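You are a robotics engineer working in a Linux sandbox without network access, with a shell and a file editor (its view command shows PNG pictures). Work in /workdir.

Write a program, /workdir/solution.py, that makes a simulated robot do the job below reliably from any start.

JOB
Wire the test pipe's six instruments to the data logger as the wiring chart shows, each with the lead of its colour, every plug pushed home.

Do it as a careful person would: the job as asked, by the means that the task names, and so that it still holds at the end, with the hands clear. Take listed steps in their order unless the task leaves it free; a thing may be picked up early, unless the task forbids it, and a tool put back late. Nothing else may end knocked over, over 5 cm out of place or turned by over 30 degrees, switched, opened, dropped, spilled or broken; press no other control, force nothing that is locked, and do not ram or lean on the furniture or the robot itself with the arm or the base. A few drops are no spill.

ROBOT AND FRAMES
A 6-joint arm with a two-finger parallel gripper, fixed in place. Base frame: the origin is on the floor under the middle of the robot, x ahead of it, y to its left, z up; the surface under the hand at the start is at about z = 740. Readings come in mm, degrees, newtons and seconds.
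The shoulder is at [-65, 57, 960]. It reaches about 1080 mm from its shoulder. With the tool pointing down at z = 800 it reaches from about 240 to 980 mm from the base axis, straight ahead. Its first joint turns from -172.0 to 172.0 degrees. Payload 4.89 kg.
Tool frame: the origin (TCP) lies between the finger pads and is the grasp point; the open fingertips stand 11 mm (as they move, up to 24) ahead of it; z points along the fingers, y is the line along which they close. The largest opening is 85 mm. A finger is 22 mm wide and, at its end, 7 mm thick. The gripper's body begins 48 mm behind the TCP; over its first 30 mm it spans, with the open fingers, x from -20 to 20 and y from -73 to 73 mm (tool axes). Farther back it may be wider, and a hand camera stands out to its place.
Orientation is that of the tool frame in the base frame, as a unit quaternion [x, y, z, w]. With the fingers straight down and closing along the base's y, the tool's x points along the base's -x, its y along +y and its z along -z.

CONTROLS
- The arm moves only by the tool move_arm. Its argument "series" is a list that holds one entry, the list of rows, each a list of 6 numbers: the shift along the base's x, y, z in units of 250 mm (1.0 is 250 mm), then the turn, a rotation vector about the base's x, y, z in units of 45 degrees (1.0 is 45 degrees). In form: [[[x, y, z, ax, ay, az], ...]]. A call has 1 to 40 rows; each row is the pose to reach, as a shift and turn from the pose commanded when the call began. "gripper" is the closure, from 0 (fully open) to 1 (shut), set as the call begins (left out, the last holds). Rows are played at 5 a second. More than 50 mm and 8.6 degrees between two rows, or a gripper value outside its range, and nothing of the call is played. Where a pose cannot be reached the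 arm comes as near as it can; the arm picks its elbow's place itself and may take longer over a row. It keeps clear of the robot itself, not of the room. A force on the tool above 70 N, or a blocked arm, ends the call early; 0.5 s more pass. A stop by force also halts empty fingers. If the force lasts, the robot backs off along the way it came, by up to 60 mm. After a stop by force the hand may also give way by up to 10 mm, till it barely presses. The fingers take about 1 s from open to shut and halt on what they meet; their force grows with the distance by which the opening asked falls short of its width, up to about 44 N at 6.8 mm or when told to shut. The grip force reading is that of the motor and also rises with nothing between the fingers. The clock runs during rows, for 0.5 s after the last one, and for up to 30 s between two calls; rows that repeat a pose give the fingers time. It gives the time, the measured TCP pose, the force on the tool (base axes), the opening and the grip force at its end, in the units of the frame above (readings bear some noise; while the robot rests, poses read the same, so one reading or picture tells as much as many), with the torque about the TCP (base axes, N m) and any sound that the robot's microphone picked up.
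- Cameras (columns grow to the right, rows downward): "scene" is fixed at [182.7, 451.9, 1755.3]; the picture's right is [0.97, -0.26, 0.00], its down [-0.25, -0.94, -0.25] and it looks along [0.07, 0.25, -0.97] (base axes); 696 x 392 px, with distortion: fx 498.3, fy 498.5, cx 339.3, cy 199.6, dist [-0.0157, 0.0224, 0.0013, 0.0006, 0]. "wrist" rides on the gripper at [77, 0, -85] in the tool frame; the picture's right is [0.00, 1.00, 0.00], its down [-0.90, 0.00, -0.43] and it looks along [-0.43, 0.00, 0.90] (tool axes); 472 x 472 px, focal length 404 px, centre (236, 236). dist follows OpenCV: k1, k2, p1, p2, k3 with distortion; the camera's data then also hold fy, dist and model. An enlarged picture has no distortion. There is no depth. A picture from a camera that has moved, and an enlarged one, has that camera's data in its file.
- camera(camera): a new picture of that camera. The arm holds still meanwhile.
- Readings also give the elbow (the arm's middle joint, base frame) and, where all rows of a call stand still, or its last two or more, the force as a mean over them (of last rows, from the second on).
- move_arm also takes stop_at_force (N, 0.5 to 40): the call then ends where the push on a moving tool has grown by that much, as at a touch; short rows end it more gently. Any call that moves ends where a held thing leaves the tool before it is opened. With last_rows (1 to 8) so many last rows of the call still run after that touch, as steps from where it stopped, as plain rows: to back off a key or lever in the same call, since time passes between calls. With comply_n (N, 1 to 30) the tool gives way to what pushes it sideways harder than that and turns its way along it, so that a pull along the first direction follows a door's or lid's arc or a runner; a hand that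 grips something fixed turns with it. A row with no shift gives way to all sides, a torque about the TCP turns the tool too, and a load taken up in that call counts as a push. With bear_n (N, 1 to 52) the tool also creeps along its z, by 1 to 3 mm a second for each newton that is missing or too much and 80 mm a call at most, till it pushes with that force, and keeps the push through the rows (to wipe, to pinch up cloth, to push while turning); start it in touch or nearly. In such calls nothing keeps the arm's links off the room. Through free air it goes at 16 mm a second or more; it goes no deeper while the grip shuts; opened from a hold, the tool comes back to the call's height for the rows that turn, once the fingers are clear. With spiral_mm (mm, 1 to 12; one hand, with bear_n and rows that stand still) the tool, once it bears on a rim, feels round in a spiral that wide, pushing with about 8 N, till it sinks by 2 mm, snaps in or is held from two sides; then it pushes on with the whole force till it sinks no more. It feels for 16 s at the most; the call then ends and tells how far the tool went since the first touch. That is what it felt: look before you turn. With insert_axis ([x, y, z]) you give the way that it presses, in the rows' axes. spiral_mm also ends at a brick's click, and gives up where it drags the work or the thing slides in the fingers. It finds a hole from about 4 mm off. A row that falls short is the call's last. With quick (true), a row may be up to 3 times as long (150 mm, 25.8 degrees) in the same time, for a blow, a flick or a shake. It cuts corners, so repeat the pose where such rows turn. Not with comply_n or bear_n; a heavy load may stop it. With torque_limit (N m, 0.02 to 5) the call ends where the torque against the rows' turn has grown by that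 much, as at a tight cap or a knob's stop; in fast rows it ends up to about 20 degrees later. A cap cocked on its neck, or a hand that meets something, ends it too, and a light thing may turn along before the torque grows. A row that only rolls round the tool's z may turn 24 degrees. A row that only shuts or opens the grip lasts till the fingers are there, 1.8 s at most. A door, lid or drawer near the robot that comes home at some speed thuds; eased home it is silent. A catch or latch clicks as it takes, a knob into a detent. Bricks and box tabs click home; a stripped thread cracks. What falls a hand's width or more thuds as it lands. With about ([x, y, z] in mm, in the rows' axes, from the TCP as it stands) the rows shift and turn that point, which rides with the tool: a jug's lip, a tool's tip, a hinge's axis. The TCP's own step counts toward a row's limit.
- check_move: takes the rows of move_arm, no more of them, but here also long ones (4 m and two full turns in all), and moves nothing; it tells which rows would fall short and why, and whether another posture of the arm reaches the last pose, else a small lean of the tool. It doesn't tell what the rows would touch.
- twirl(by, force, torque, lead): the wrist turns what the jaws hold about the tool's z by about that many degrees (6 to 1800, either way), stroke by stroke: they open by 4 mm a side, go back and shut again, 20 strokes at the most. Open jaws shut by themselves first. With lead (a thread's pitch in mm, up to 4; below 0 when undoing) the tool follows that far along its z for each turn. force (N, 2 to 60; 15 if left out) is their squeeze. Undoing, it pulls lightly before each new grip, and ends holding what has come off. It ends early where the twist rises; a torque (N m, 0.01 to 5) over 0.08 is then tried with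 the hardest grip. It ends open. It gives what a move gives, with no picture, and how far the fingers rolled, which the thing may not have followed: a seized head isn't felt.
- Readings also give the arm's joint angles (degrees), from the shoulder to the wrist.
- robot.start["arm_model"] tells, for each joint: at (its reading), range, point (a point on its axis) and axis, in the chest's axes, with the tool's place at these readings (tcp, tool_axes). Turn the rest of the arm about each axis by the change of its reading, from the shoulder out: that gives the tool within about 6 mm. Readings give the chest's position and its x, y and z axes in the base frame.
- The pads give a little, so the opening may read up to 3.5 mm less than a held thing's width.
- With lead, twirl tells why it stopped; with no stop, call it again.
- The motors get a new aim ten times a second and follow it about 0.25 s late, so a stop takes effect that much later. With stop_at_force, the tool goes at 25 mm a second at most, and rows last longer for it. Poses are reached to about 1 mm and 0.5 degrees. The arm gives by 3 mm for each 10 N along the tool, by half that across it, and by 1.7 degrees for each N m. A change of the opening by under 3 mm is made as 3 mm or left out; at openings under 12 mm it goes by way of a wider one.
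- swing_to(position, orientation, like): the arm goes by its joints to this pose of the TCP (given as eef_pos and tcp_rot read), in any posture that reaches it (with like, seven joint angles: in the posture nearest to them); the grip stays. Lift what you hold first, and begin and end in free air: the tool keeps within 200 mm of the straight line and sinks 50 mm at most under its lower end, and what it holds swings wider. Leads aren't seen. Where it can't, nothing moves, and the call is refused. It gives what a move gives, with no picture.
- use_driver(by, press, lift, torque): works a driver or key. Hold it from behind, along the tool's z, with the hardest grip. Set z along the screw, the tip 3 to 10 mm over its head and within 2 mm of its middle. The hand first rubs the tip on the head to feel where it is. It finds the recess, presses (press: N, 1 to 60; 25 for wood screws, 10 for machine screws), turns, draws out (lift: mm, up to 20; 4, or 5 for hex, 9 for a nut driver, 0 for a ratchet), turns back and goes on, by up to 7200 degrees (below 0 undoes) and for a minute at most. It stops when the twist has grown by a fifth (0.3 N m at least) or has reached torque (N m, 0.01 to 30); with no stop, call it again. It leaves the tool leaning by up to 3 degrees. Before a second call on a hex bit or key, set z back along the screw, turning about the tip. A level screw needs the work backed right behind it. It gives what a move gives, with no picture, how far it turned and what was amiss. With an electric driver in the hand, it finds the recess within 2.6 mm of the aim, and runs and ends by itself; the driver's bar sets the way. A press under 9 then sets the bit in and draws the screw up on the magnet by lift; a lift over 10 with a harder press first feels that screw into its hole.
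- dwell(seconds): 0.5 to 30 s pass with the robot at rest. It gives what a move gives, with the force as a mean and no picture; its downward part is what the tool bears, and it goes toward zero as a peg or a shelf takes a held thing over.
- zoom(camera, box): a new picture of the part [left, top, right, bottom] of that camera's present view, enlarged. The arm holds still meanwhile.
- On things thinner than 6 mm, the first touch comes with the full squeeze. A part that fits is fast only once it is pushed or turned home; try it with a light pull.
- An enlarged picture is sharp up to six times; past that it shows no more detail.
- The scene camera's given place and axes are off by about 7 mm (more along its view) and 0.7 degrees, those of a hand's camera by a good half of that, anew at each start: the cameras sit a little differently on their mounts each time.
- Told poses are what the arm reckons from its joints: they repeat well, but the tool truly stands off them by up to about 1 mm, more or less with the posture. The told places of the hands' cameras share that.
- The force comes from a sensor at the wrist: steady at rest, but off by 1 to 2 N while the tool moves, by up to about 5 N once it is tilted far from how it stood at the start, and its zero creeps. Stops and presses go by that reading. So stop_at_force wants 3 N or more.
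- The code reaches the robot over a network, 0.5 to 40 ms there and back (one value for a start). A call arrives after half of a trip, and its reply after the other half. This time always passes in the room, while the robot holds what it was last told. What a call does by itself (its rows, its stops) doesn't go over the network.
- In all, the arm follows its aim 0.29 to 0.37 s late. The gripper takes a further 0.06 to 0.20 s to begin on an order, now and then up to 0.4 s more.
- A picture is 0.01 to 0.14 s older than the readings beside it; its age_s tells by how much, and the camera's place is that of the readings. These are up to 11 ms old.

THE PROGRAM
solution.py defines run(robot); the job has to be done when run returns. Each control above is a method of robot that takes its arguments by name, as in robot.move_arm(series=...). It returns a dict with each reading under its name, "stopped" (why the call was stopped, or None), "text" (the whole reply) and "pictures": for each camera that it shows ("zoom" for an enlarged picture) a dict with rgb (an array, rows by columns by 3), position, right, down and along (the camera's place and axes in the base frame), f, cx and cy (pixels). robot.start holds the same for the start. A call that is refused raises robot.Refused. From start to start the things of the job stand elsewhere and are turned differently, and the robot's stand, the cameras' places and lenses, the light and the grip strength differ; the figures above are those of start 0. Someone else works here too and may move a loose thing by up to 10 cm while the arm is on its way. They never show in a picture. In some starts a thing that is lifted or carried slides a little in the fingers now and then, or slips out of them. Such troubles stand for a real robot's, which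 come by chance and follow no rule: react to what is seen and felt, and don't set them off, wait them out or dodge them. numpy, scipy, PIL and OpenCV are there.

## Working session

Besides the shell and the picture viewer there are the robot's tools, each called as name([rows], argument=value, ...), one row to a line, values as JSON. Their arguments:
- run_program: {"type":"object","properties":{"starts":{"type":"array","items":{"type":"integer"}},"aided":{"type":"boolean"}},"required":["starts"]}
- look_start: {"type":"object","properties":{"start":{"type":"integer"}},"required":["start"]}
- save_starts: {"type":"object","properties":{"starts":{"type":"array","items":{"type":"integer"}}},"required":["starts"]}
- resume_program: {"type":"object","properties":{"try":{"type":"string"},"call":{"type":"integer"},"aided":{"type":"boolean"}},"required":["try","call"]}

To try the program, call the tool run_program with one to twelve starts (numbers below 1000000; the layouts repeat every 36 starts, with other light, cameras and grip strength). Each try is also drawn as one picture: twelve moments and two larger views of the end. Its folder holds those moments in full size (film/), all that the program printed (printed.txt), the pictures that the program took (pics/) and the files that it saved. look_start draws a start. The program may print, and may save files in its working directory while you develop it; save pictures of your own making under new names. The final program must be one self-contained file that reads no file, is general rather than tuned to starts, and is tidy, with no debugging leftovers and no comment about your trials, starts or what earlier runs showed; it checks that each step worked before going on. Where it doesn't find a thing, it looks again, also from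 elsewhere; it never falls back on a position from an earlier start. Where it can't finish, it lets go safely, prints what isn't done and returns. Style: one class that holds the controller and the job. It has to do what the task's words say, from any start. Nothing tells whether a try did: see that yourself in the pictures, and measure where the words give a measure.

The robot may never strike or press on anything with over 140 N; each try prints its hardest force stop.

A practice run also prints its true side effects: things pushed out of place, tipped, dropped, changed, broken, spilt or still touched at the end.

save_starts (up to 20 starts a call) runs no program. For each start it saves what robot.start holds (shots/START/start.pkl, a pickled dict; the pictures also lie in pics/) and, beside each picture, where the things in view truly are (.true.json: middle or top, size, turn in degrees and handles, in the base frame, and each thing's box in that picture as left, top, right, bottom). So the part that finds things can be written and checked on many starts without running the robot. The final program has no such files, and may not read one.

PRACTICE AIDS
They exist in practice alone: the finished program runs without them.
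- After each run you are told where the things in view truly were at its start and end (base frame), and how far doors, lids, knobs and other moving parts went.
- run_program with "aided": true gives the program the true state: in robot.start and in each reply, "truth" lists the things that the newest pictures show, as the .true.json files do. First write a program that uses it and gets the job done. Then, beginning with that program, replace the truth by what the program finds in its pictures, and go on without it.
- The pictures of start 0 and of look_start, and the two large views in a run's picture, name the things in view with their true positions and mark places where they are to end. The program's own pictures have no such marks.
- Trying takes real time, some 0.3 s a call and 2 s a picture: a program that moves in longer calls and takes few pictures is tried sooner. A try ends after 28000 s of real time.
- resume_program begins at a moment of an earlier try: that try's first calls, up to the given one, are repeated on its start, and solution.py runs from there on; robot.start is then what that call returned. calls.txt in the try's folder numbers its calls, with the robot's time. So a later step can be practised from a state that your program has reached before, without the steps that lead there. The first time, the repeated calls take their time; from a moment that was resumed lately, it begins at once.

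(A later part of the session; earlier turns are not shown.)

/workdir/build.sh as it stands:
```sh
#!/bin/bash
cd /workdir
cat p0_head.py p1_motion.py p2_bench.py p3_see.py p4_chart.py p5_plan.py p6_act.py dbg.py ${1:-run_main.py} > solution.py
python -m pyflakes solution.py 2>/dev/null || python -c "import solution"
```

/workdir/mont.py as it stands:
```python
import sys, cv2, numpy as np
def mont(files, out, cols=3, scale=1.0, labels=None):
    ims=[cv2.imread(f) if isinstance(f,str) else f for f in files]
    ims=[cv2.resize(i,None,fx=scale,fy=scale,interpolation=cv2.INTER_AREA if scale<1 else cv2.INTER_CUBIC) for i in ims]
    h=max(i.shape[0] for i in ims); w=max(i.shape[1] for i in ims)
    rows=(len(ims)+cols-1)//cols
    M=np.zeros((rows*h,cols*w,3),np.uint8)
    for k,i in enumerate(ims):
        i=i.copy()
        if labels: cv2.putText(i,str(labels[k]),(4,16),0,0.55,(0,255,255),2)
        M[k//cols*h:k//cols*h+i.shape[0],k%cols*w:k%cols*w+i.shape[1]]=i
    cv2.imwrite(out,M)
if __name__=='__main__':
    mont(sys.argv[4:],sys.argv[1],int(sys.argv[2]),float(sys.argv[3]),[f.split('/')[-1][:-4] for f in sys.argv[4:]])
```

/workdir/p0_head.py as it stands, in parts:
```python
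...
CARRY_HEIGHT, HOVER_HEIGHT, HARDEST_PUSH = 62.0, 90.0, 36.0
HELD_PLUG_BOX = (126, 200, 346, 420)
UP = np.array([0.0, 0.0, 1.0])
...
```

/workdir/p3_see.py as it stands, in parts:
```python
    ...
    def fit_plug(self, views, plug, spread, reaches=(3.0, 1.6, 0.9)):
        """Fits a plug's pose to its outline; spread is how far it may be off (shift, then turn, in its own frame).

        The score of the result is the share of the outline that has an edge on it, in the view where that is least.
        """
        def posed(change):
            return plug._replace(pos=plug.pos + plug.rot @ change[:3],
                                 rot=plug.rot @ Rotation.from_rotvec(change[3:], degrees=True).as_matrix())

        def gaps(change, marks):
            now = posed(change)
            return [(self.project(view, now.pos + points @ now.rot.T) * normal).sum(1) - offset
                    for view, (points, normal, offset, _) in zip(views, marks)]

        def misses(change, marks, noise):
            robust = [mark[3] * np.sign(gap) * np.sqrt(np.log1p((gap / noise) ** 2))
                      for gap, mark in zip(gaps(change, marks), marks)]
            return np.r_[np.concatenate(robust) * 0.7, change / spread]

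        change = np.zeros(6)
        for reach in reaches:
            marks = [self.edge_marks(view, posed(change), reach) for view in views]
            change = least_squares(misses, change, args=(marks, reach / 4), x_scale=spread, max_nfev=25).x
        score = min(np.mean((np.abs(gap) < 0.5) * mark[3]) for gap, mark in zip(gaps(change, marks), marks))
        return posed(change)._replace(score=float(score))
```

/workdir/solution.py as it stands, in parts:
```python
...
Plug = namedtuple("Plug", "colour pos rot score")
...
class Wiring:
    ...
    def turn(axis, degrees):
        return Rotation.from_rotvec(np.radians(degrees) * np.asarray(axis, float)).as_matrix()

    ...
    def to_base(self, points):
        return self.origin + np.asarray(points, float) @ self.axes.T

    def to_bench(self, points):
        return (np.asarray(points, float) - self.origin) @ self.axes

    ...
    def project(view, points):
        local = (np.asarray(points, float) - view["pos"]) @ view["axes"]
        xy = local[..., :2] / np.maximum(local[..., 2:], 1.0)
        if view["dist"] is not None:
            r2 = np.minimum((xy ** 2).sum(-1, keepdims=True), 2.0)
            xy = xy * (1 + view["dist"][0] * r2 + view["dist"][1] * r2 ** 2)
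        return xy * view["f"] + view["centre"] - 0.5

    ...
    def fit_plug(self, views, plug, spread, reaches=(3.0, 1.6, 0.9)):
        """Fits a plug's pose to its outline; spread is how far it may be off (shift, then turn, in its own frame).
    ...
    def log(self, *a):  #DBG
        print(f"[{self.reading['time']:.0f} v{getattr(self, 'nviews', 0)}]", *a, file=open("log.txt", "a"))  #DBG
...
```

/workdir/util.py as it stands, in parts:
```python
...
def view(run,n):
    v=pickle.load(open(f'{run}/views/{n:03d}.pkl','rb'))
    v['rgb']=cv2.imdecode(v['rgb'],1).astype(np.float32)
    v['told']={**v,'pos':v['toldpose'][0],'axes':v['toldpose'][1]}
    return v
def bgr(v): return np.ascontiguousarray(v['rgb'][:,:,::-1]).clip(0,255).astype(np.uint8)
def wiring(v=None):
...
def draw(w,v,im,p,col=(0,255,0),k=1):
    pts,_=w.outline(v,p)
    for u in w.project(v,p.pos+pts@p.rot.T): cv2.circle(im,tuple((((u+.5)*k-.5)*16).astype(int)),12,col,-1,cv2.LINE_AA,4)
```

```bash
cd /workdir; grep -v gauge runs/010_start0/log.txt | cut -c1-170 | grep -v "call: None" | head -150
```

```text
[3 v1] bench [423. 692.] [(0.93, array([401., 695.,  45.])), (0.78, array([437., 656.,  42.]))]
[4 v2] bench2 [(0.95, array([401., 695.,  45.])), (0.76, array([440., 656.,  43.]))]
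[27 v12] options y(-84,-80,-4|0.98)>-240:1.98 b(-145,-130,-32|0.96)>20:1.98 g(250,-132,-24|0.96)>-20:1.98 o(112,-69,-2|0.99)>240:1.98 w(177,-153,-7|0.98)>300:1.98 r(-309,
[34 v14] inspect yellow [-82.3 -78.4   6.1] [85.5  1.   1.1] 1.0
[39 v14] grasp [-82.5 -81.5  26. ] 0.01 [-0.6  0.5  0.7] [-0.3  0.4  0.6] 12.8 43.5
[43 v14] carried [-0.2  0.3 -0.2] 12.8
[43 v15] held [ 0.82  0.3  -0.45] [-0.1 -0.   0.8] 0.87 [-1.9  0.3 20.4]
[46 v15] enter (0, 0) 5.9 [-0.  -0.5] [-0.2 -4.  -0.2]
[49 v15] push 1 4.7 [-0.  -0.5] [  2.6 -15.4   2.3] 
[50 v15] push 5 0.6 [-0.2 -0.1] [  3.6 -17.3   2. ] snap
[53 v16]   resync [3.8 3.6 0.5] []
[60 v19] options y(-32,-81,-56|0.97)>-60:0.01 b(-145,-130,-32|0.97)>20:1.98 g(250,-132,-23|0.98)>-20:1.98 o(112,-68,1|0.98)>240:1.98 w(177,-153,-7|0.96)>300:1.98 r(-309,-
[66 v21] inspect yellow [-31.  -78.8   6.3] [33.6  1.3  1. ] 1.0
[72 v21] grasp [-33.5 -80.4  25.9] 0.01 [-0.2  0.3  0.3] [-0.2  0.3  0.5] 12.8 43.5
[76 v21] carried [ 0.   0.3 -0.1] 13.2
[76 v22] held [ 0.69  0.38 -0.4 ] [-0.2 -1.1  0.8] 0.87 [-1.9  0.4 19.8]
[79 v22]   call: stopped in row 6: the force on the tool changed by as much as was asked; the commanded pose now lies on the row's line, as far along as the tool got None
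[79 v22] enter (0, 0) 1.4 [-0.1 -0.7] [-0.5 -0.6  0.5]
[83 v23] enter (0, 2.5) 5.0 [-0.1  0.3] [-0.1 -5.7 -1.4]
[85 v23] push 1 3.5 [-0.1  0.3] [  0.5 -14.9   2.5] 
[86 v23] push 5 -0.6 [-0.3  0.7] [  1.7 -15.3   2.2] snap
[90 v24]   resync [ 3.   3.9 -0.4] []
[97 v27] options g(250,-132,-20|0.96)>-20:1.98 o(112,-69,-3|0.99)>240:1.98 w(177,-152,-7|0.98)>300:1.98 b(-145,-130,-32|0.98)>20:1.98 r(-309,-178,-1|0.98)>-300:2.24 o(48,
[102 v29] inspect green [ 252.1 -128.     4.5] [69.3  0.9  1.4] 0.78
[108 v29] grasp [ 251.  -130.9   26. ] 0.01 [-0.4  0.   0. ] [-0.1 -0.   0.4] 14.7 44.1
[114 v29] carried [-0.3  0.3 -0.5] 14.7
[114 v30] held [0.99 0.49 0.1 ] [-0.1 -1.6  0.7] 0.85 [-2.1  0.5 22.5]
[117 v30] enter (0, 0) 4.8 [ 0.2 -0.3] [-1.6 -4.5 -1.2]
[119 v30] push 1 3.3 [ 0.2 -0.3] [ -0.5 -12.5   1.2] 
[121 v30] push 5 -1.4 [ 0.  -0.4] [ -0.5 -10.1   1.3] snap
[124 v31]   resync [2.1 2.1 0.5] []
[131 v34] options g(241,-161,-76|0.95)>180:0.01 b(-145,-129,-31|0.98)>20:1.98 o(112,-68,1|0.98)>240:1.98 w(177,-153,-8|0.96)>300:1.98 w(113,-144,-3|0.95)>100:2.17 r(-309,
[137 v36] inspect green [ 244.1 -158.3    5.8] [15.1  8.3  1.3] 1.0
[143 v36] grasp [ 244.1 -158.3   25.5] 0.01 [0.  0.4 0.6] [0.1 0.  0.6] 14.7 43.9
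[147 v36] carried [-0.4  0.1  0. ] 15.2
[147 v37] held [ 0.39  0.26 -0.38] [-0.1 -3.1  0.5] 0.86 [-1.2  0.3 20.3]
[151 v37] enter (0, 0) 5.0 [ 0.3 -1.1] [-0.9 -6.5 -0.4]
[152 v37] push 1 3.5 [ 0.3 -1.1] [ -1.2 -14.9   2.8] 
[154 v37] push 5 -0.8 [ 0.1 -1.2] [  0.3 -15.    2.5] snap
[157 v38]   resync [ 2.9  3.  -0.4] []
[164 v41] options b(-145,-129,-32|0.98)>20:1.98 o(112,-68,1|0.98)>240:1.98 w(177,-153,-9|0.98)>300:1.98 r(-309,-178,-0|0.98)>-300:2.24 o(48,-69,-1|0.98)>60:2.25 r(-245,-1
[169 v43] inspect blue [-143.  -126.4    5.7] [59.5  3.5  1.7] 0.97
[175 v43] grasp [-144.  -128.2   25.6] 0.03 [0.  0.6 0.1] [-0.2  0.5  0.1] 14.7 43.9
[179 v43] carried [-0.6  0.5 -0.2] 14.7
[179 v44] held [ 0.82  0.37 -0.13] [-0.2 -2.3  0.8] 0.82 [-2.3  0.4 20.5]
[182 v44] enter (0, 0) 4.6 [-0.  -0.3] [-0.1 -5.8 -1.8]
[184 v44] push 1 3.5 [-0.  -0.3] [  0.9 -14.4   2.7] 
[186 v44] push 5 -0.7 [-0.3 -0.3] [  0.1 -12.8   2.1] snap
[189 v45]   resync [2.9 2.8 0.1] []
[197 v48] options b(-204,-77,30|0.96)>-180:0.01 r(-245,-179,-1|0.98)>-100:1.98 o(112,-69,-2|0.98)>240:1.98 w(177,-153,-8|0.98)>300:1.98 r(-309,-178,-1|0.98)>-300:2.24 o(4
[203 v50] inspect blue [-202.8  -74.2    6.1] [121.4   5.    2.5] 0.83
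[209 v50] grasp [-199.   -80.5   28.4] 0.28 [0. 2. 2.] [-0.3  1.2  2.6] 15.2 43.5
[212 v50] carried [-0.2  0.4 -0.1] 15.2
[212 v51] held [1.57 0.48 2.38] [-0.1 -2.3 -0.1] 0.81 [-8.9  0.5 21.3]
[215 v51]   call: stopped in row 6: the force on the tool changed by as much as was asked; the commanded pose now lies on the row's line, as far along as the tool got Non
[215 v51] enter (0, 0) 2.8 [-0.1  0.7] [-0.6 -0.8 -0.2]
[219 v52] enter (0, 2.5) 3.7 [-0.2  1.3] [ 0.9 -8.9 -0.9]
[221 v52] push 1 5.4 [-0.2  1.3] [  3.6 -18.9   4.2] 
[223 v52] push 5 3.2 [-0.4  1.4] [  4.3 -23.7   4.6] snap
[226 v53]   resync [ 5.3  5.  -0.8] []
[233 v56] options r(-245,-179,-1|0.98)>-100:1.98 o(112,-69,-3|0.99)>240:1.98 w(177,-152,-9|0.98)>300:1.98 r(-309,-178,-1|0.98)>-300:2.24 o(48,-68,-2|0.99)>60:2.25 w(113,-
[238 v58] inspect red [-243.4 -177.1    5.8] [89.7  2.6  1.6] 1.0
[244 v58] grasp [-243.4 -179.5   25.7] 0.01 [0.1 0.7 0.3] [-0.1  0.5  0.4] 12.8 43.9
[249 v58] carried [ 0.1  0.5 -0.2] 12.8
[249 v59] held [ 0.53  0.2  -0.31] [-0.2 -2.6  1.1] 0.88 [-1.7  0.2 20.5]
[252 v59] enter (0, 0) 4.3 [ 0.2 -0.2] [ 1.9 -8.6  1.1]
[254 v59] push 1 3.8 [ 0.2 -0.2] [  1.7 -14.6   3. ] 
[255 v59] push 5 -0.5 [ 0.1 -0. ] [  2.5 -14.5   2.9] snap
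[259 v60]   resync [ 2.9  3.  -0.2] []
[266 v63] options r(-303,-166,76|0.98)>-300:0.01 o(112,-68,1|0.99)>240:1.98 w(177,-153,-9|0.98)>300:1.98 o(48,-69,-1|0.98)>60:2.25 w(114,-146,-6|0.83)>100:2.77
[272 v65] inspect red [-302.3 -164.1    5.6] [165.6   2.7  -0.6] 1.0
[278 v65] grasp [-298.5 -165.1   26.3] 0.01 [0.2 0.  0.1] [ 0.1 -0.1  0.2] 13.2 43.3
[282 v65] carried [-0.2  0.5 -0.1] 12.8
[282 v66] held [ 0.62  0.32 -0.28] [-0.1 -2.1  0.9] 0.87 [-1.5  0.3 21.3]
[286 v66] enter (0, 0) 4.2 [ 0.  -0.1] [ 2.4 -9.5  0.8]
[287 v66] push 1 3.7 [ 0.  -0.1] [  3.2 -15.5   1.7] 
[289 v66] push 5 -0.0 [ 0.1 -0.3] [  4.3 -17.    2.2] snap
[292 v67]   resync [ 3.3  3.8 -0.1] []
[299 v70] options o(112,-70,-2|0.98)>240:1.98 w(177,-153,-9|0.98)>300:1.98 o(48,-69,-2|0.99)>60:2.25 w(114,-146,-6|0.83)>100:2.82
[303 v72] inspect orange [113.6 -66.9   6.4] [90.1  3.   1.2] 1.0
[309 v72] grasp [113.6 -69.2  25.6] 0.01 [-0.3  0.   0.4] [-0.2  0.   0.4] 12.8 43.8
[313 v72] carried [-0.4  0.4 -0.1] 12.8
[313 v73] held [ 0.7   0.42 -0.33] [-0.1 -1.1  1. ] 0.88 [-1.1  0.4 19.9]
[316 v73] enter (0, 0) 4.4 [-0. -0.] [ -2.1 -11.3   0.9]
[318 v73] push 1 1.4 [-0. -0.] [ -2.6 -10.2   1.4] snap
[328 v77] options w(177,-153,-8|0.99)>300:1.98 o(32,-27,25|0.79)>60:2.19 w(114,-146,-7|0.85)>100:2.72
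[333 v79] inspect white [ 179.  -150.4    6.7] [82.1  0.5 -1.5] 0.99
[335 v79]   resync [2.4 1.8 0.2] []
[335 v79] TROUBLE the arm was held up (it fell short)
[343 v82] options o(31,-27,26|0.80)>60:2.16 w(177,-152,-9|0.99)>300:2.48 w(114,-146,-6|0.86)>100:3.32
[348 v84] inspect orange [ 30.1 -20.1   4.7] [119.2  -0.9   2.5] 0.65
[348 v84] TROUBLE blocked inf
[357 v87] options w(177,-152,-9|0.99)>300:2.48 o(32,-27,26|0.80)>60:2.65 w(114,-145,-7|0.86)>100:3.30
[363 v89] inspect white [ 178.8 -151.     7.5] [81.9 -0.6 -1. ] 0.96
[368 v89] grasp [ 178.3 -154.7   26.7] 0.01 [-0.3  0.3  0.4] [-0.1  0.3  0.2] 13.2 43.9
[373 v89] carried [-0.3  0.6 -0.3] 12.8
[373 v90] held [ 0.18 -0.03 -1.26] [-0.   2.   0.4] 0.66 [-1.  -0.  20.7]
[376 v90] enter (0, 0) 6.0 [0.5 0.4] [ 0.1 -3.4  0.5]
[378 v90] push 1 1.4 [0.5 0.4] [-0.1 -9.5  1.4] snap
[388 v94] options o(33,-29,25|0.79)>60:2.69
[392 v96] inspect orange [ 30.2 -20.    4.6] [118.9  -1.3   1.7] 0.65
[392 v96] TROUBLE blocked inf
[402 v99] options o(31,-26,27|0.78)>60:3.20
[406 v101] inspect orange [ 30.4 -20.2   5. ] [119.3  -1.    2.1] 0.65
[406 v101] TROUBLE blocked inf
[415 v104] options o(32,-27,26|0.75)>60:3.79
[420 v106] inspect orange [ 30.2 -20.    4.6] [119.1  -1.2   2. ] 0.63
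[420 v106] TROUBLE blocked inf
[429 v109] options o(32,-29,25|0.77)>60:4.25
[434 v111] inspect orange [ 30.4 -20.3   5.2] [ 1.192e+02 -2.500e+00 -1.000e-01] 0.66
[434 v111] TROUBLE blocked inf
```

View /workdir/runs/010_start0/film.png

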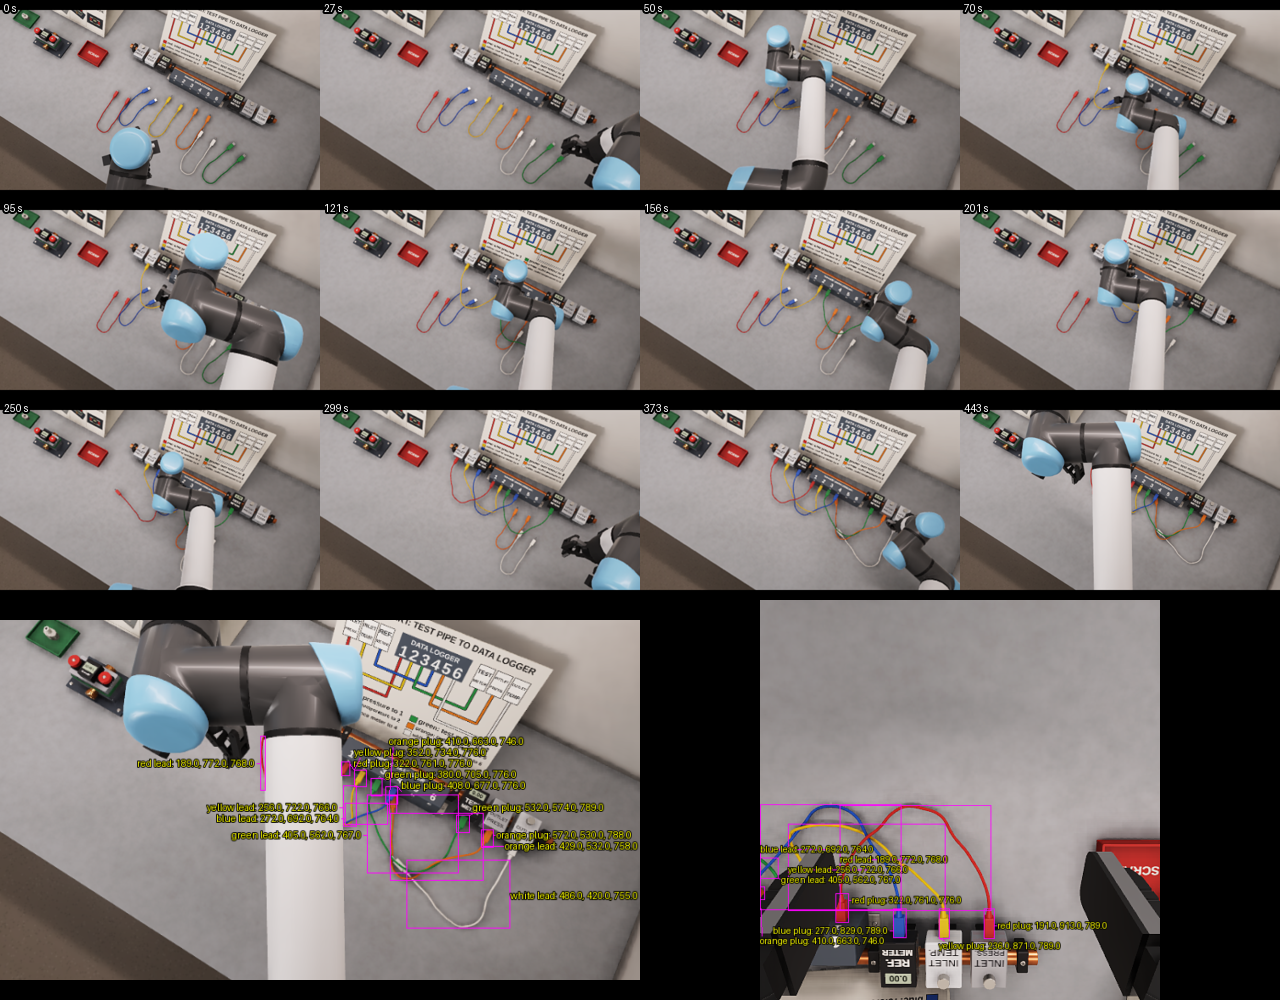

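```bash
cd /workdir && tail -4 runs/010_start34/log.txt | cut -c1-200; echo; grep -v gauge runs/010_start18/log.txt | cut -c1-150 | grep -v "call: None" | grep -v "carried"; python -c "
from util import *
from mont import mont
L=[('010_start0',n) for n in (84,93,29,36,50,51,53,90)]
mont([bgr(view('runs/'+r,n)) for r,n in L],'tmp/a.png',4,1.0,[n for r,n in L])"
```

```text
[81 v22]   call: None snap [-10.5  -2.3   2. ]
[81 v22] push 1 2.1 [-0.4  0.3] [  2.3 -10.5   2. ] snap
[89 v24]   resync [ 3.  -0.1  0.4] []
[89 v24] TROUBLE the arm was held up (it fell short)

[3 v1] bench [448. 717.] [(0.95, array([459., 692.,  44.])), (0.74, array([514., 659.,  42.]))]
[6 v2] bench2 [(0.93, array([477., 695.,  44.])), (0.74, array([510., 656.,  42.]))]
[29 v12] options y(-86,-50,-4|0.99)>-240:1.98 g(304,-100,-23|0.96)>-20:1.98 o(86,-98,23|0.98)>240:1.98 w(195,-90,16|0.95)>300:1.98 b(-68,-156,3|0.98)>
[36 v14] inspect yellow [-86.1 -49.7   4.7] [84.9 -0.5 -2.9] 1.0
[42 v14] grasp [-86.4 -53.3  26.2] 0.01 [-0.2  0.2  0.4] [-0.1  0.5  0.5] 12.9 33.4
[46 v15] held [-0.17  0.43 -0.7 ] [-0.2 -3.8  1. ] 0.83 [-1.1  0.4 22.3]
[49 v15]   call: stopped in row 6: the force on the tool changed by as much as was asked; the commanded pose now lies on the row's line, as far along 
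[49 v15] enter (0, 0) -0.1 [-0.2 -0.2] [ 0.1 -1.2  0. ]
[53 v16]   call: stopped in row 6: the force on the tool changed by as much as was asked; the commanded pose now lies on the row's line, as far along 
[53 v16] enter (0, 2.5) -0.1 [0.1 2.5] [ 0.3 -1.7 -0.3]
[58 v17] enter (0, -2.5) 4.0 [-0.5 -2.6] [  0.4 -11.1   1.6]
[60 v17] push 1 7.4 [-0.5 -2.6] [  4.9 -28.7   3.9] 
[64 v18]   call: stopped in row 5: the force on the tool changed by as much as was asked; the commanded pose now lies on the row's line, as far along 
[64 v18] enter (2.5, 0) -0.5 [ 2.4 -0.1] [-0.4 -1.4 -0.4]
[68 v19]   call: stopped in row 6: the force on the tool changed by as much as was asked; the commanded pose now lies on the row's line, as far along 
[68 v19] enter (-2.5, 0) -0.4 [-2.3 -0.8] [-0.2 -0.2  0.3]
[72 v20]   call: stopped in row 6: the force on the tool changed by as much as was asked; the commanded pose now lies on the row's line, as far along 
[72 v20] enter (0, 5) -0.3 [-0.4  6.2] [-0.1 -2.1 -0.4]
[76 v21]   call: stopped in row 6: the force on the tool changed by as much as was asked; the commanded pose now lies on the row's line, as far along 
[76 v21] enter (0, -5) -0.3 [ 0.  -5.6] [-0.1 -1.6 -0.1]
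[77 v22] TROUBLE the yellow plug does not go into inlet temperature
[87 v25] options g(304,-100,-23|0.96)>-20:1.98 o(87,-98,23|0.98)>240:1.98 w(195,-89,16|0.97)>300:1.98 r(-146,-50,-32|0.98)>-100:2.06 w(133,-107,16|0.9
[92 v27] inspect green [303.7 -97.3   4.4] [67.6  1.6  1.1] 0.85
[98 v27] grasp [302.6 -99.9  25.9] 0.01 [-0.3  0.2  0.7] [-0.3  0.2  1. ] 14.7 33.8
[104 v28] held [0.57 0.34 0.06] [-0.1 -2.3  1. ] 0.89 [-1.6  0.4 22.4]
[108 v28] enter (0, 0) 4.9 [-0.6 -0.4] [-0.1 -5.  -0.8]
[110 v28] push 1 3.4 [-0.6 -0.4] [  1.7 -12.4   2.6] 
[111 v28] push 5 -1.3 [-0.5 -0.1] [  0.1 -11.9   0.3] snap
[115 v29]   resync [2.2 2.2 0.6] []
[122 v32] options g(248,-134,-77|0.97)>180:0.01 o(87,-98,23|0.98)>240:1.98 w(195,-90,16|0.97)>300:1.98 r(-146,-50,-32|0.98)>-100:2.06 w(134,-108,16|0.
[128 v34] inspect green [ 246.7 -132.4    4.1] [11.8  3.   0.2] 0.99
[134 v34] grasp [ 244.5 -132.9   25.7] 0.01 [-0.5  0.2  0.1] [-0.6 -0.   0.4] 14.7 34.0
[139 v35] held [0.38 0.24 0.38] [-0.1 -3.4  0.8] 0.88 [-0.8  0.2 21.5]
[142 v35] enter (0, 0) 6.1 [-0.4 -0.5] [-1.2 -4.6 -0.2]
[144 v35] push 1 1.1 [-0.4 -0.5] [ -0.4 -10.6   1.6] snap
[154 v39] options o(87,-98,22|0.98)>240:1.98 w(195,-90,16|0.98)>300:1.98 r(-147,-50,-31|0.98)>-100:2.05 y(-25,-53,-37|0.86)>-60:3.09 w(134,-108,15|0.9
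[160 v41] inspect orange [ 85.4 -97.5   6.6] [ 1.131e+02  1.000e+00 -1.000e-01] 1.0
[166 v41] grasp [  86.6 -100.3   26. ] 0.01 [-0.2 -0.1  0.5] [-0.2  0.   0.8] 13.3 33.3
[170 v42] held [ 0.67  0.63 -0.52] [-0.1 -0.1  1. ] 0.9 [ 0.1  0.6 20.8]
[174 v42]   call: stopped in row 7: the force on the tool changed by as much as was asked; the commanded pose now lies on the row's line, as far along
[174 v42] enter (0, 0) 4.2 [-0.9  0.4] [-0.9 -0.6 -0.2]
[176 v42] push 1 1.7 [-0.9  0.4] [ -1.1 -10.5   2. ] snap
[186 v46] options o(33,-117,65|0.98)>60:0.01 w(195,-90,16|0.97)>300:1.98 r(-146,-50,-32|0.98)>-100:2.06 w(134,-108,15|0.98)>100:2.10 b(-144,-153,-1|0.
[191 v48] inspect orange [  32.1 -115.5    5.7] [156.1   1.    0.6] 1.0
[197 v48] grasp [  34.9 -116.8   26. ] 0.01 [-0.2  0.   0.7] [-0.2 -0.   0.6] 12.9 33.9
[202 v49] held [ 0.52  0.54 -0.01] [-0.2 -1.2  1.2] 0.93 [-0.8  0.5 20.6]
[205 v49]   call: stopped in row 7: the force on the tool changed by as much as was asked; the commanded pose now lies on the row's line, as far along
[205 v49] enter (0, 0) 5.5 [-0.5  0.1] [ -0.1 -12.6   4. ]
[206 v49] push 1 3.3 [-0.5  0.1] [  1.7 -15.6   4.9] 
[208 v49] push 5 -0.5 [-0.7  0.4] [  0.4 -15.    2.6] snap
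[212 v50]   resync [ 2.8  3.6 -0.3] []
[219 v53] options r(-146,-50,-32|0.98)>-100:2.06 w(134,-108,16|0.98)>100:2.10 b(-144,-153,-1|0.98)>-180:2.17 w(194,-88,16|0.96)>300:2.53 y(-25,-52,-36
[224 v55] inspect red [-147.4  -49.1    5.1] [58.7  0.8  0.6] 1.0
[230 v55] grasp [-149.1  -51.8   26. ] 0.01 [-0.1 -0.5  0.7] [-0.  -0.4  0.8] 13.3 33.7
[234 v56] held [ 0.42  0.55 -0.16] [-0.2 -2.2  0.8] 0.92 [-1.6  0.6 21.7]
[237 v56] enter (0, 0) 4.6 [-0.9  0.5] [-1.3 -7.7  0.8]
[239 v56] push 1 3.6 [-0.9  0.5] [  0.3 -13.5   2.6] 
[240 v56] push 5 -0.8 [-0.7  0.2] [ -0.5 -13.8   2.5] snap
[244 v57]   resync [2.9 2.1 0.4] []
[251 v60] options r(-205,-13,-4|0.98)>-300:2.00 w(134,-108,16|0.99)>100:2.10 w(195,-89,16|0.96)>300:2.57 b(-144,-152,1|0.98)>-180:2.80 y(-26,-52,-39|0
[257 v62] inspect red [-206.2  -11.4    5. ] [86.5 -0.1 -1.5] 0.98
[257 v62] TROUBLE blocked inf
[266 v65] options w(134,-108,16|0.99)>100:2.10 r(-204,-13,-3|0.99)>-300:2.50 w(194,-88,15|0.94)>300:2.51 y(-26,-52,-40|0.97)>-60:2.88 b(-143,-152,-0|0
[271 v67] inspect white [ 132.8 -107.3    6.7] [1.062e+02 1.000e-01 2.200e+00] 1.0
[277 v67] grasp [ 133.8 -110.6   26.1] 0.01 [-0.6 -0.5  1. ] [-0.5 -0.3  1.1] 13.3 33.6
[280 v68] held [ 0.22  0.45 -0.14] [-0.1  0.7  0.9] 0.78 [-1.5  0.5 19.5]
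[283 v68]   call: stopped in row 6: the force on the tool changed by as much as was asked; the commanded pose now lies on the row's line, as far along
[283 v68] enter (0, 0) 1.0 [ 0.1 -0.1] [-0.1 -1.3  0.9]
[288 v69] enter (0, 2.5) 6.1 [-0.4  0.6] [-1.2 -4.7 -0.3]
[290 v69] push 1 2.9 [-0.4  0.6] [  0.4 -15.8   2.8] 
[292 v69] push 5 2.1 [-0.7  1. ] [  1.7 -24.3   4.3] 
[293 v69] push 9 1.6 [-0.7  1.1] [  2.3 -35.2   6.3] 
[298 v70]   call: stopped in row 5: the force on the tool changed by as much as was asked; the commanded pose now lies on the row's line, as far along
[298 v70] enter (0, -2.5) 0.2 [-0.1 -3. ] [-0.4 -2.1 -0.3]
[302 v71]   call: stopped in row 6: the force on the tool changed by as much as was asked; the commanded pose now lies on the row's line, as far along
[302 v71] enter (2.5, 0) 0.3 [2.3 0.3] [-0.1 -2.3  0. ]
[306 v72] enter (-2.5, 0) 5.0 [-1.1  0.7] [ 4.2 -8.2  2.2]
[308 v72] push 1 4.1 [-1.1  0.7] [  2.4 -17.3   3. ] 
[310 v72] push 5 1.8 [-1.   0.5] [  1.9 -23.8   4.4] snap
[316 v73]   resync [ 4.1  4.7 -0.4] []
[316 v73] TROUBLE the arm was held up (it fell short)
```

View /workdir/tmp/a.png

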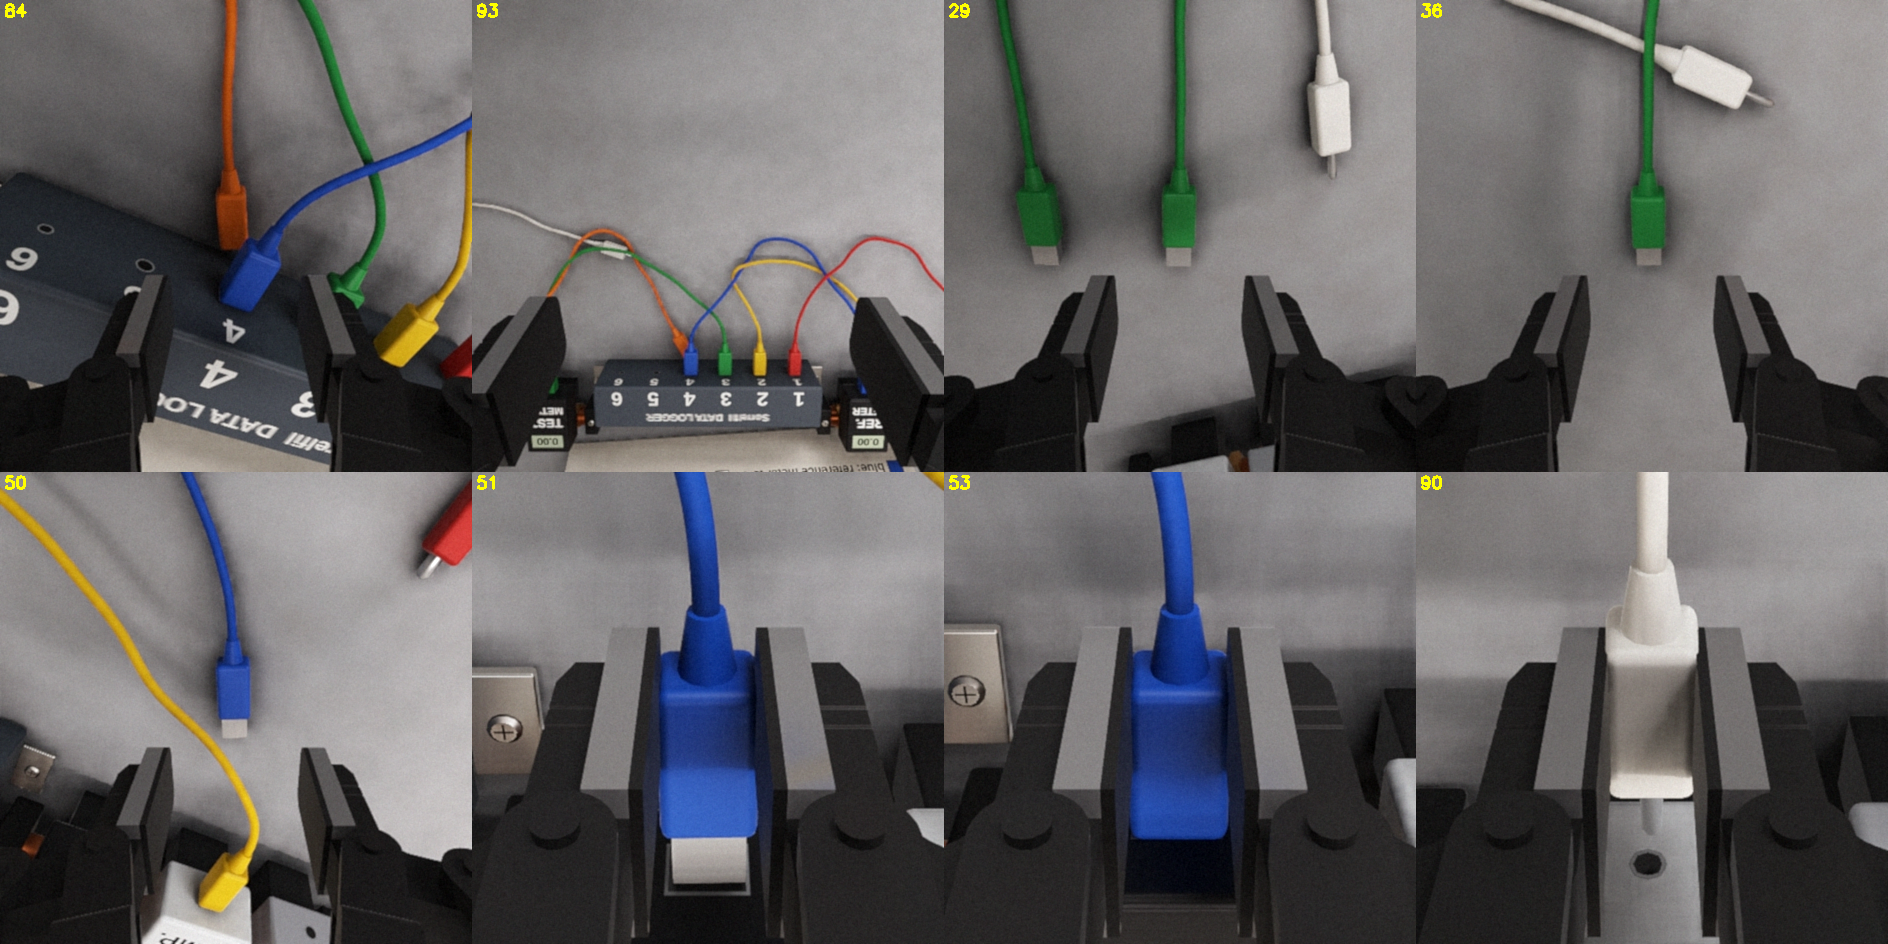

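```bash
cd /workdir && cat > t_held.py <<'EOF'
from util import *
from mont import mont
import solution as S, re
from scipy.spatial.transform import Rotation
ims=[];lab=[]
for run,n,col in (('010_start18',15,'yellow'),('010_start18',18,'yellow'),('010_start18',28,'green'),('010_start18',56,'red'),('010_start18',68,'white'),('010_start18',70,'white'),('010_start18',73,'white'),('010_start0',22,'yellow')):
    v=view('runs/'+run,n); w=wiring(v); pos,rot=v['tool']
    R=rot@w.turn([0,1,0],6)@np.array([[-1,0,0],[0,1,0],[0,0,-1.]])
    p=S.Plug(col,pos+rot@[-1.5,0.3,20],R,1)
    q=w.fit_plug([v],p,np.array([3,.5,.3,.5,.5,1.]),(4,2,1))
    print(n,((q.pos-pos)@rot).round(1),q.score,(w.axes.T@p.rot)[:,0].round(2))
    im=bgr(v); draw(w,v,im,q,(255,0,255)); ims.append(im); lab.append(n)
mont(ims,'tmp/a.png',4,1.0,lab)
EOF
python t_held.py
```

```text
15 [ 0.5  0.5 19.9] 0.7666666666666667 [0. 1. 0.]
18 [ 0.5  0.3 19.9] 0.7666666666666667 [-0.    1.   -0.09]
28 [-0.1  0.5 20.1] 0.9043031465281884 [0.   1.   0.01]
56 [-0.5  0.6 20.1] 0.9 [ 0.  1. -0.]
68 [-1.9  0.5 20. ] 0.7586206896551724 [ 0.  1. -0.]
70 [-1.4  0.4 20.1] 0.7624650409486559 [ 0.    1.   -0.01]
73 [-1.5  0.4 20.1] 0.7489538251029121 [ 0.  1. -0.]
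22 [-2.2  0.4 20.1] 0.8448275862068966 [0. 1. 0.]
```

View /workdir/tmp/a.png

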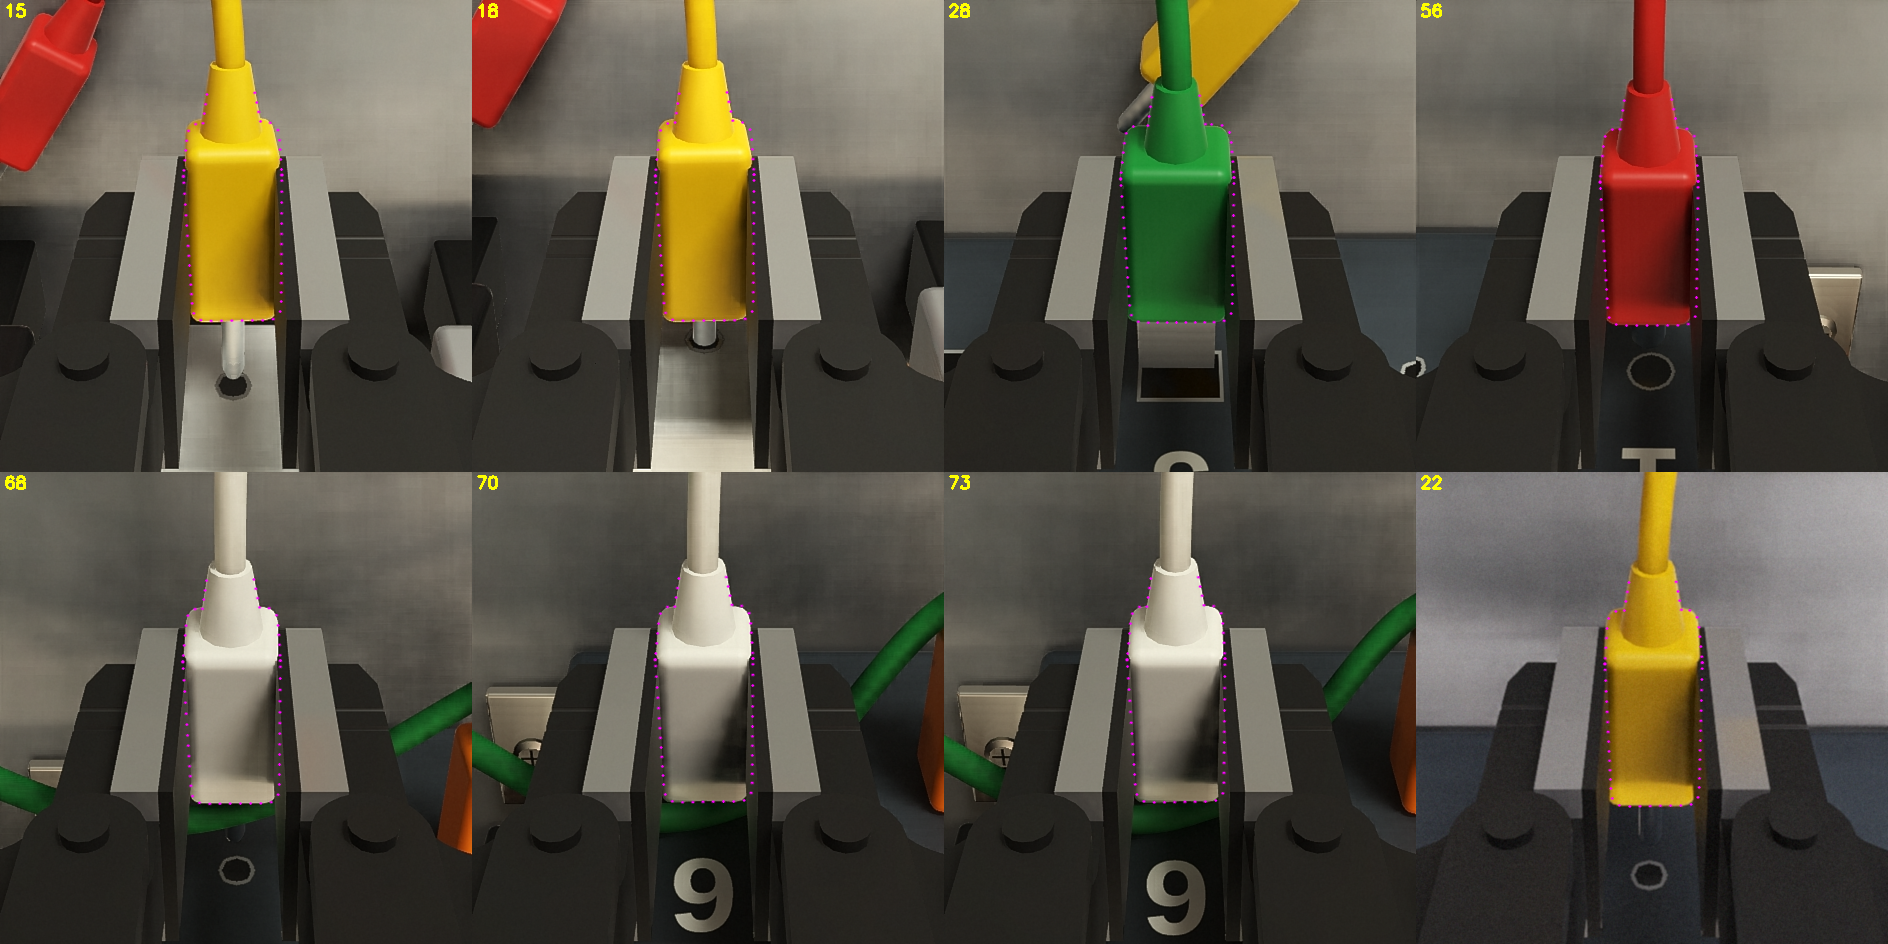

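```bash
cd /workdir && python - <<'EOF'
s=open('p3_see.py').read()
s=s.replace('''            return [(self.project(view, now.pos + points @ now.rot.T) * normal).sum(1) - offset
''','''            return [(self.project(view, now.pos + points @ now.rot.T) * normal).sum(1) + change[6] - offset
''')
s=s.replace("Rotation.from_rotvec(change[3:], degrees=True)","Rotation.from_rotvec(change[3:6], degrees=True)")
s=s.replace("        change = np.zeros(6)\n","        change, spread = np.zeros(7), np.r_[spread, BLEED]\n")
open('p3_see.py','w').write(s)
s=open('p0_head.py').read()
s=s.replace("HELD_PLUG_BOX =","BLEED = 0.4\nHELD_PLUG_BOX =")
open('p0_head.py','w').write(s)
EOF
./build.sh
cat > t_st.py <<'EOF'
from util import *
import solution as S, re, sys
from scipy.spatial.transform import Rotation
cases=[]
for run in sys.argv[1:]:
    for l in open(f'runs/{run}/log.txt'):
        m=re.match(r'\[\d+ v(\d+)\] inspect (\w+) \[(.*?)\] \[(.*?)\] (.*)',l)
        if m: cases.append((run,int(m[1]),m[2],np.array(m[3].split(),float),np.array(m[4].split(),float)))
res={}
for run,n,col,pos,e in cases:
    vs=[view('runs/'+run,k) for k in (n-1,n)]; w=wiring(vs[0])
    p=S.Plug(col,w.to_base([*pos[:2],6.5]),w.axes@w.turn(S.UP,e[0]),1); out=[]
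    for b in (0.001,0.4):
        S.BLEED=b
        q=w.fit_plug(vs,p,np.array([4,4,4,8,8,10.]))
        r=(w.to_bench(q.pos)[2]-6.5,np.degrees(np.arcsin(q.rot[2,0]))); res.setdefault(b,[]).append(r)
        out.append(f'{r[0]:5.1f} {r[1]:5.1f} {q.score:.2f}')
    print(run[-7:],n,col[:3],' | '.join(out))
for b,r in res.items(): print(b,np.mean(r,0).round(2),np.std(r,0).round(2))
EOF
python t_st.py 010_start0 010_start18 010_start34
```

```text
_start0 14 yel  -0.4  -0.5 0.98 |  -0.1  -0.4 1.00
_start0 21 yel  -0.2  -1.2 1.00 |  -0.3  -1.3 1.00
_start0 29 gre  -2.0  -0.8 0.78 |   0.5   2.1 0.88
_start0 36 gre  -0.7  -8.6 1.00 |   0.1  -6.8 1.00
_start0 43 blu  -1.0  -3.8 0.95 |  -0.0  -2.7 1.00
_start0 50 blu  -0.5  -5.0 0.80 |   0.4  -3.0 0.87
_start0 58 red  -0.8  -2.7 0.98 |   0.2  -1.1 1.00
_start0 65 red  -0.9  -2.7 1.00 |  -0.6  -2.4 1.00
_start0 72 ora  -0.1  -2.8 1.00 |   0.3  -2.1 1.00
_start0 79 whi   0.2  -0.5 0.99 |  -0.5  -1.2 0.99
_start0 84 ora  -1.8   0.5 0.65 |  -1.8   0.3 0.65
_start0 89 whi   1.0   0.7 0.96 |   0.4  -0.1 0.96
_start0 96 ora  -1.9   1.2 0.65 |  -2.1   0.8 0.65
_start0 101 ora  -1.4   1.3 0.65 |  -1.7   0.7 0.66
_start0 106 ora  -1.9   1.5 0.63 |  -2.1   1.0 0.63
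_start0 111 ora  -1.3   2.6 0.66 |  -1.8   1.6 0.66
start18 14 yel  -1.3   2.5 0.88 |   0.5   3.1 0.95
start18 27 gre  -2.1  -1.7 0.86 |  -1.2  -0.1 0.84
start18 34 gre  -2.4  -2.8 0.99 |  -2.3  -2.7 1.00
start18 41 ora   0.0  -1.4 1.00 |  -0.1  -1.3 1.00
start18 48 ora  -0.8  -0.8 1.00 |  -1.1  -1.1 1.00
start18 55 red  -1.4  -0.8 1.00 |  -1.1  -0.2 1.00
start18 62 red  -1.5   0.1 0.98 |  -1.4   0.1 0.98
start18 67 whi   0.1   0.0 1.00 |  -0.4  -0.4 1.00
start34 14 red  -1.2  -2.2 1.00 |  -0.8  -1.3 1.00
start34 21 red  -0.6  -0.7 0.98 |  -0.3  -0.4 1.00
0.001 [-0.95 -1.09] [0.82 2.36]
0.4 [-0.68 -0.72] [0.88 1.91]
```

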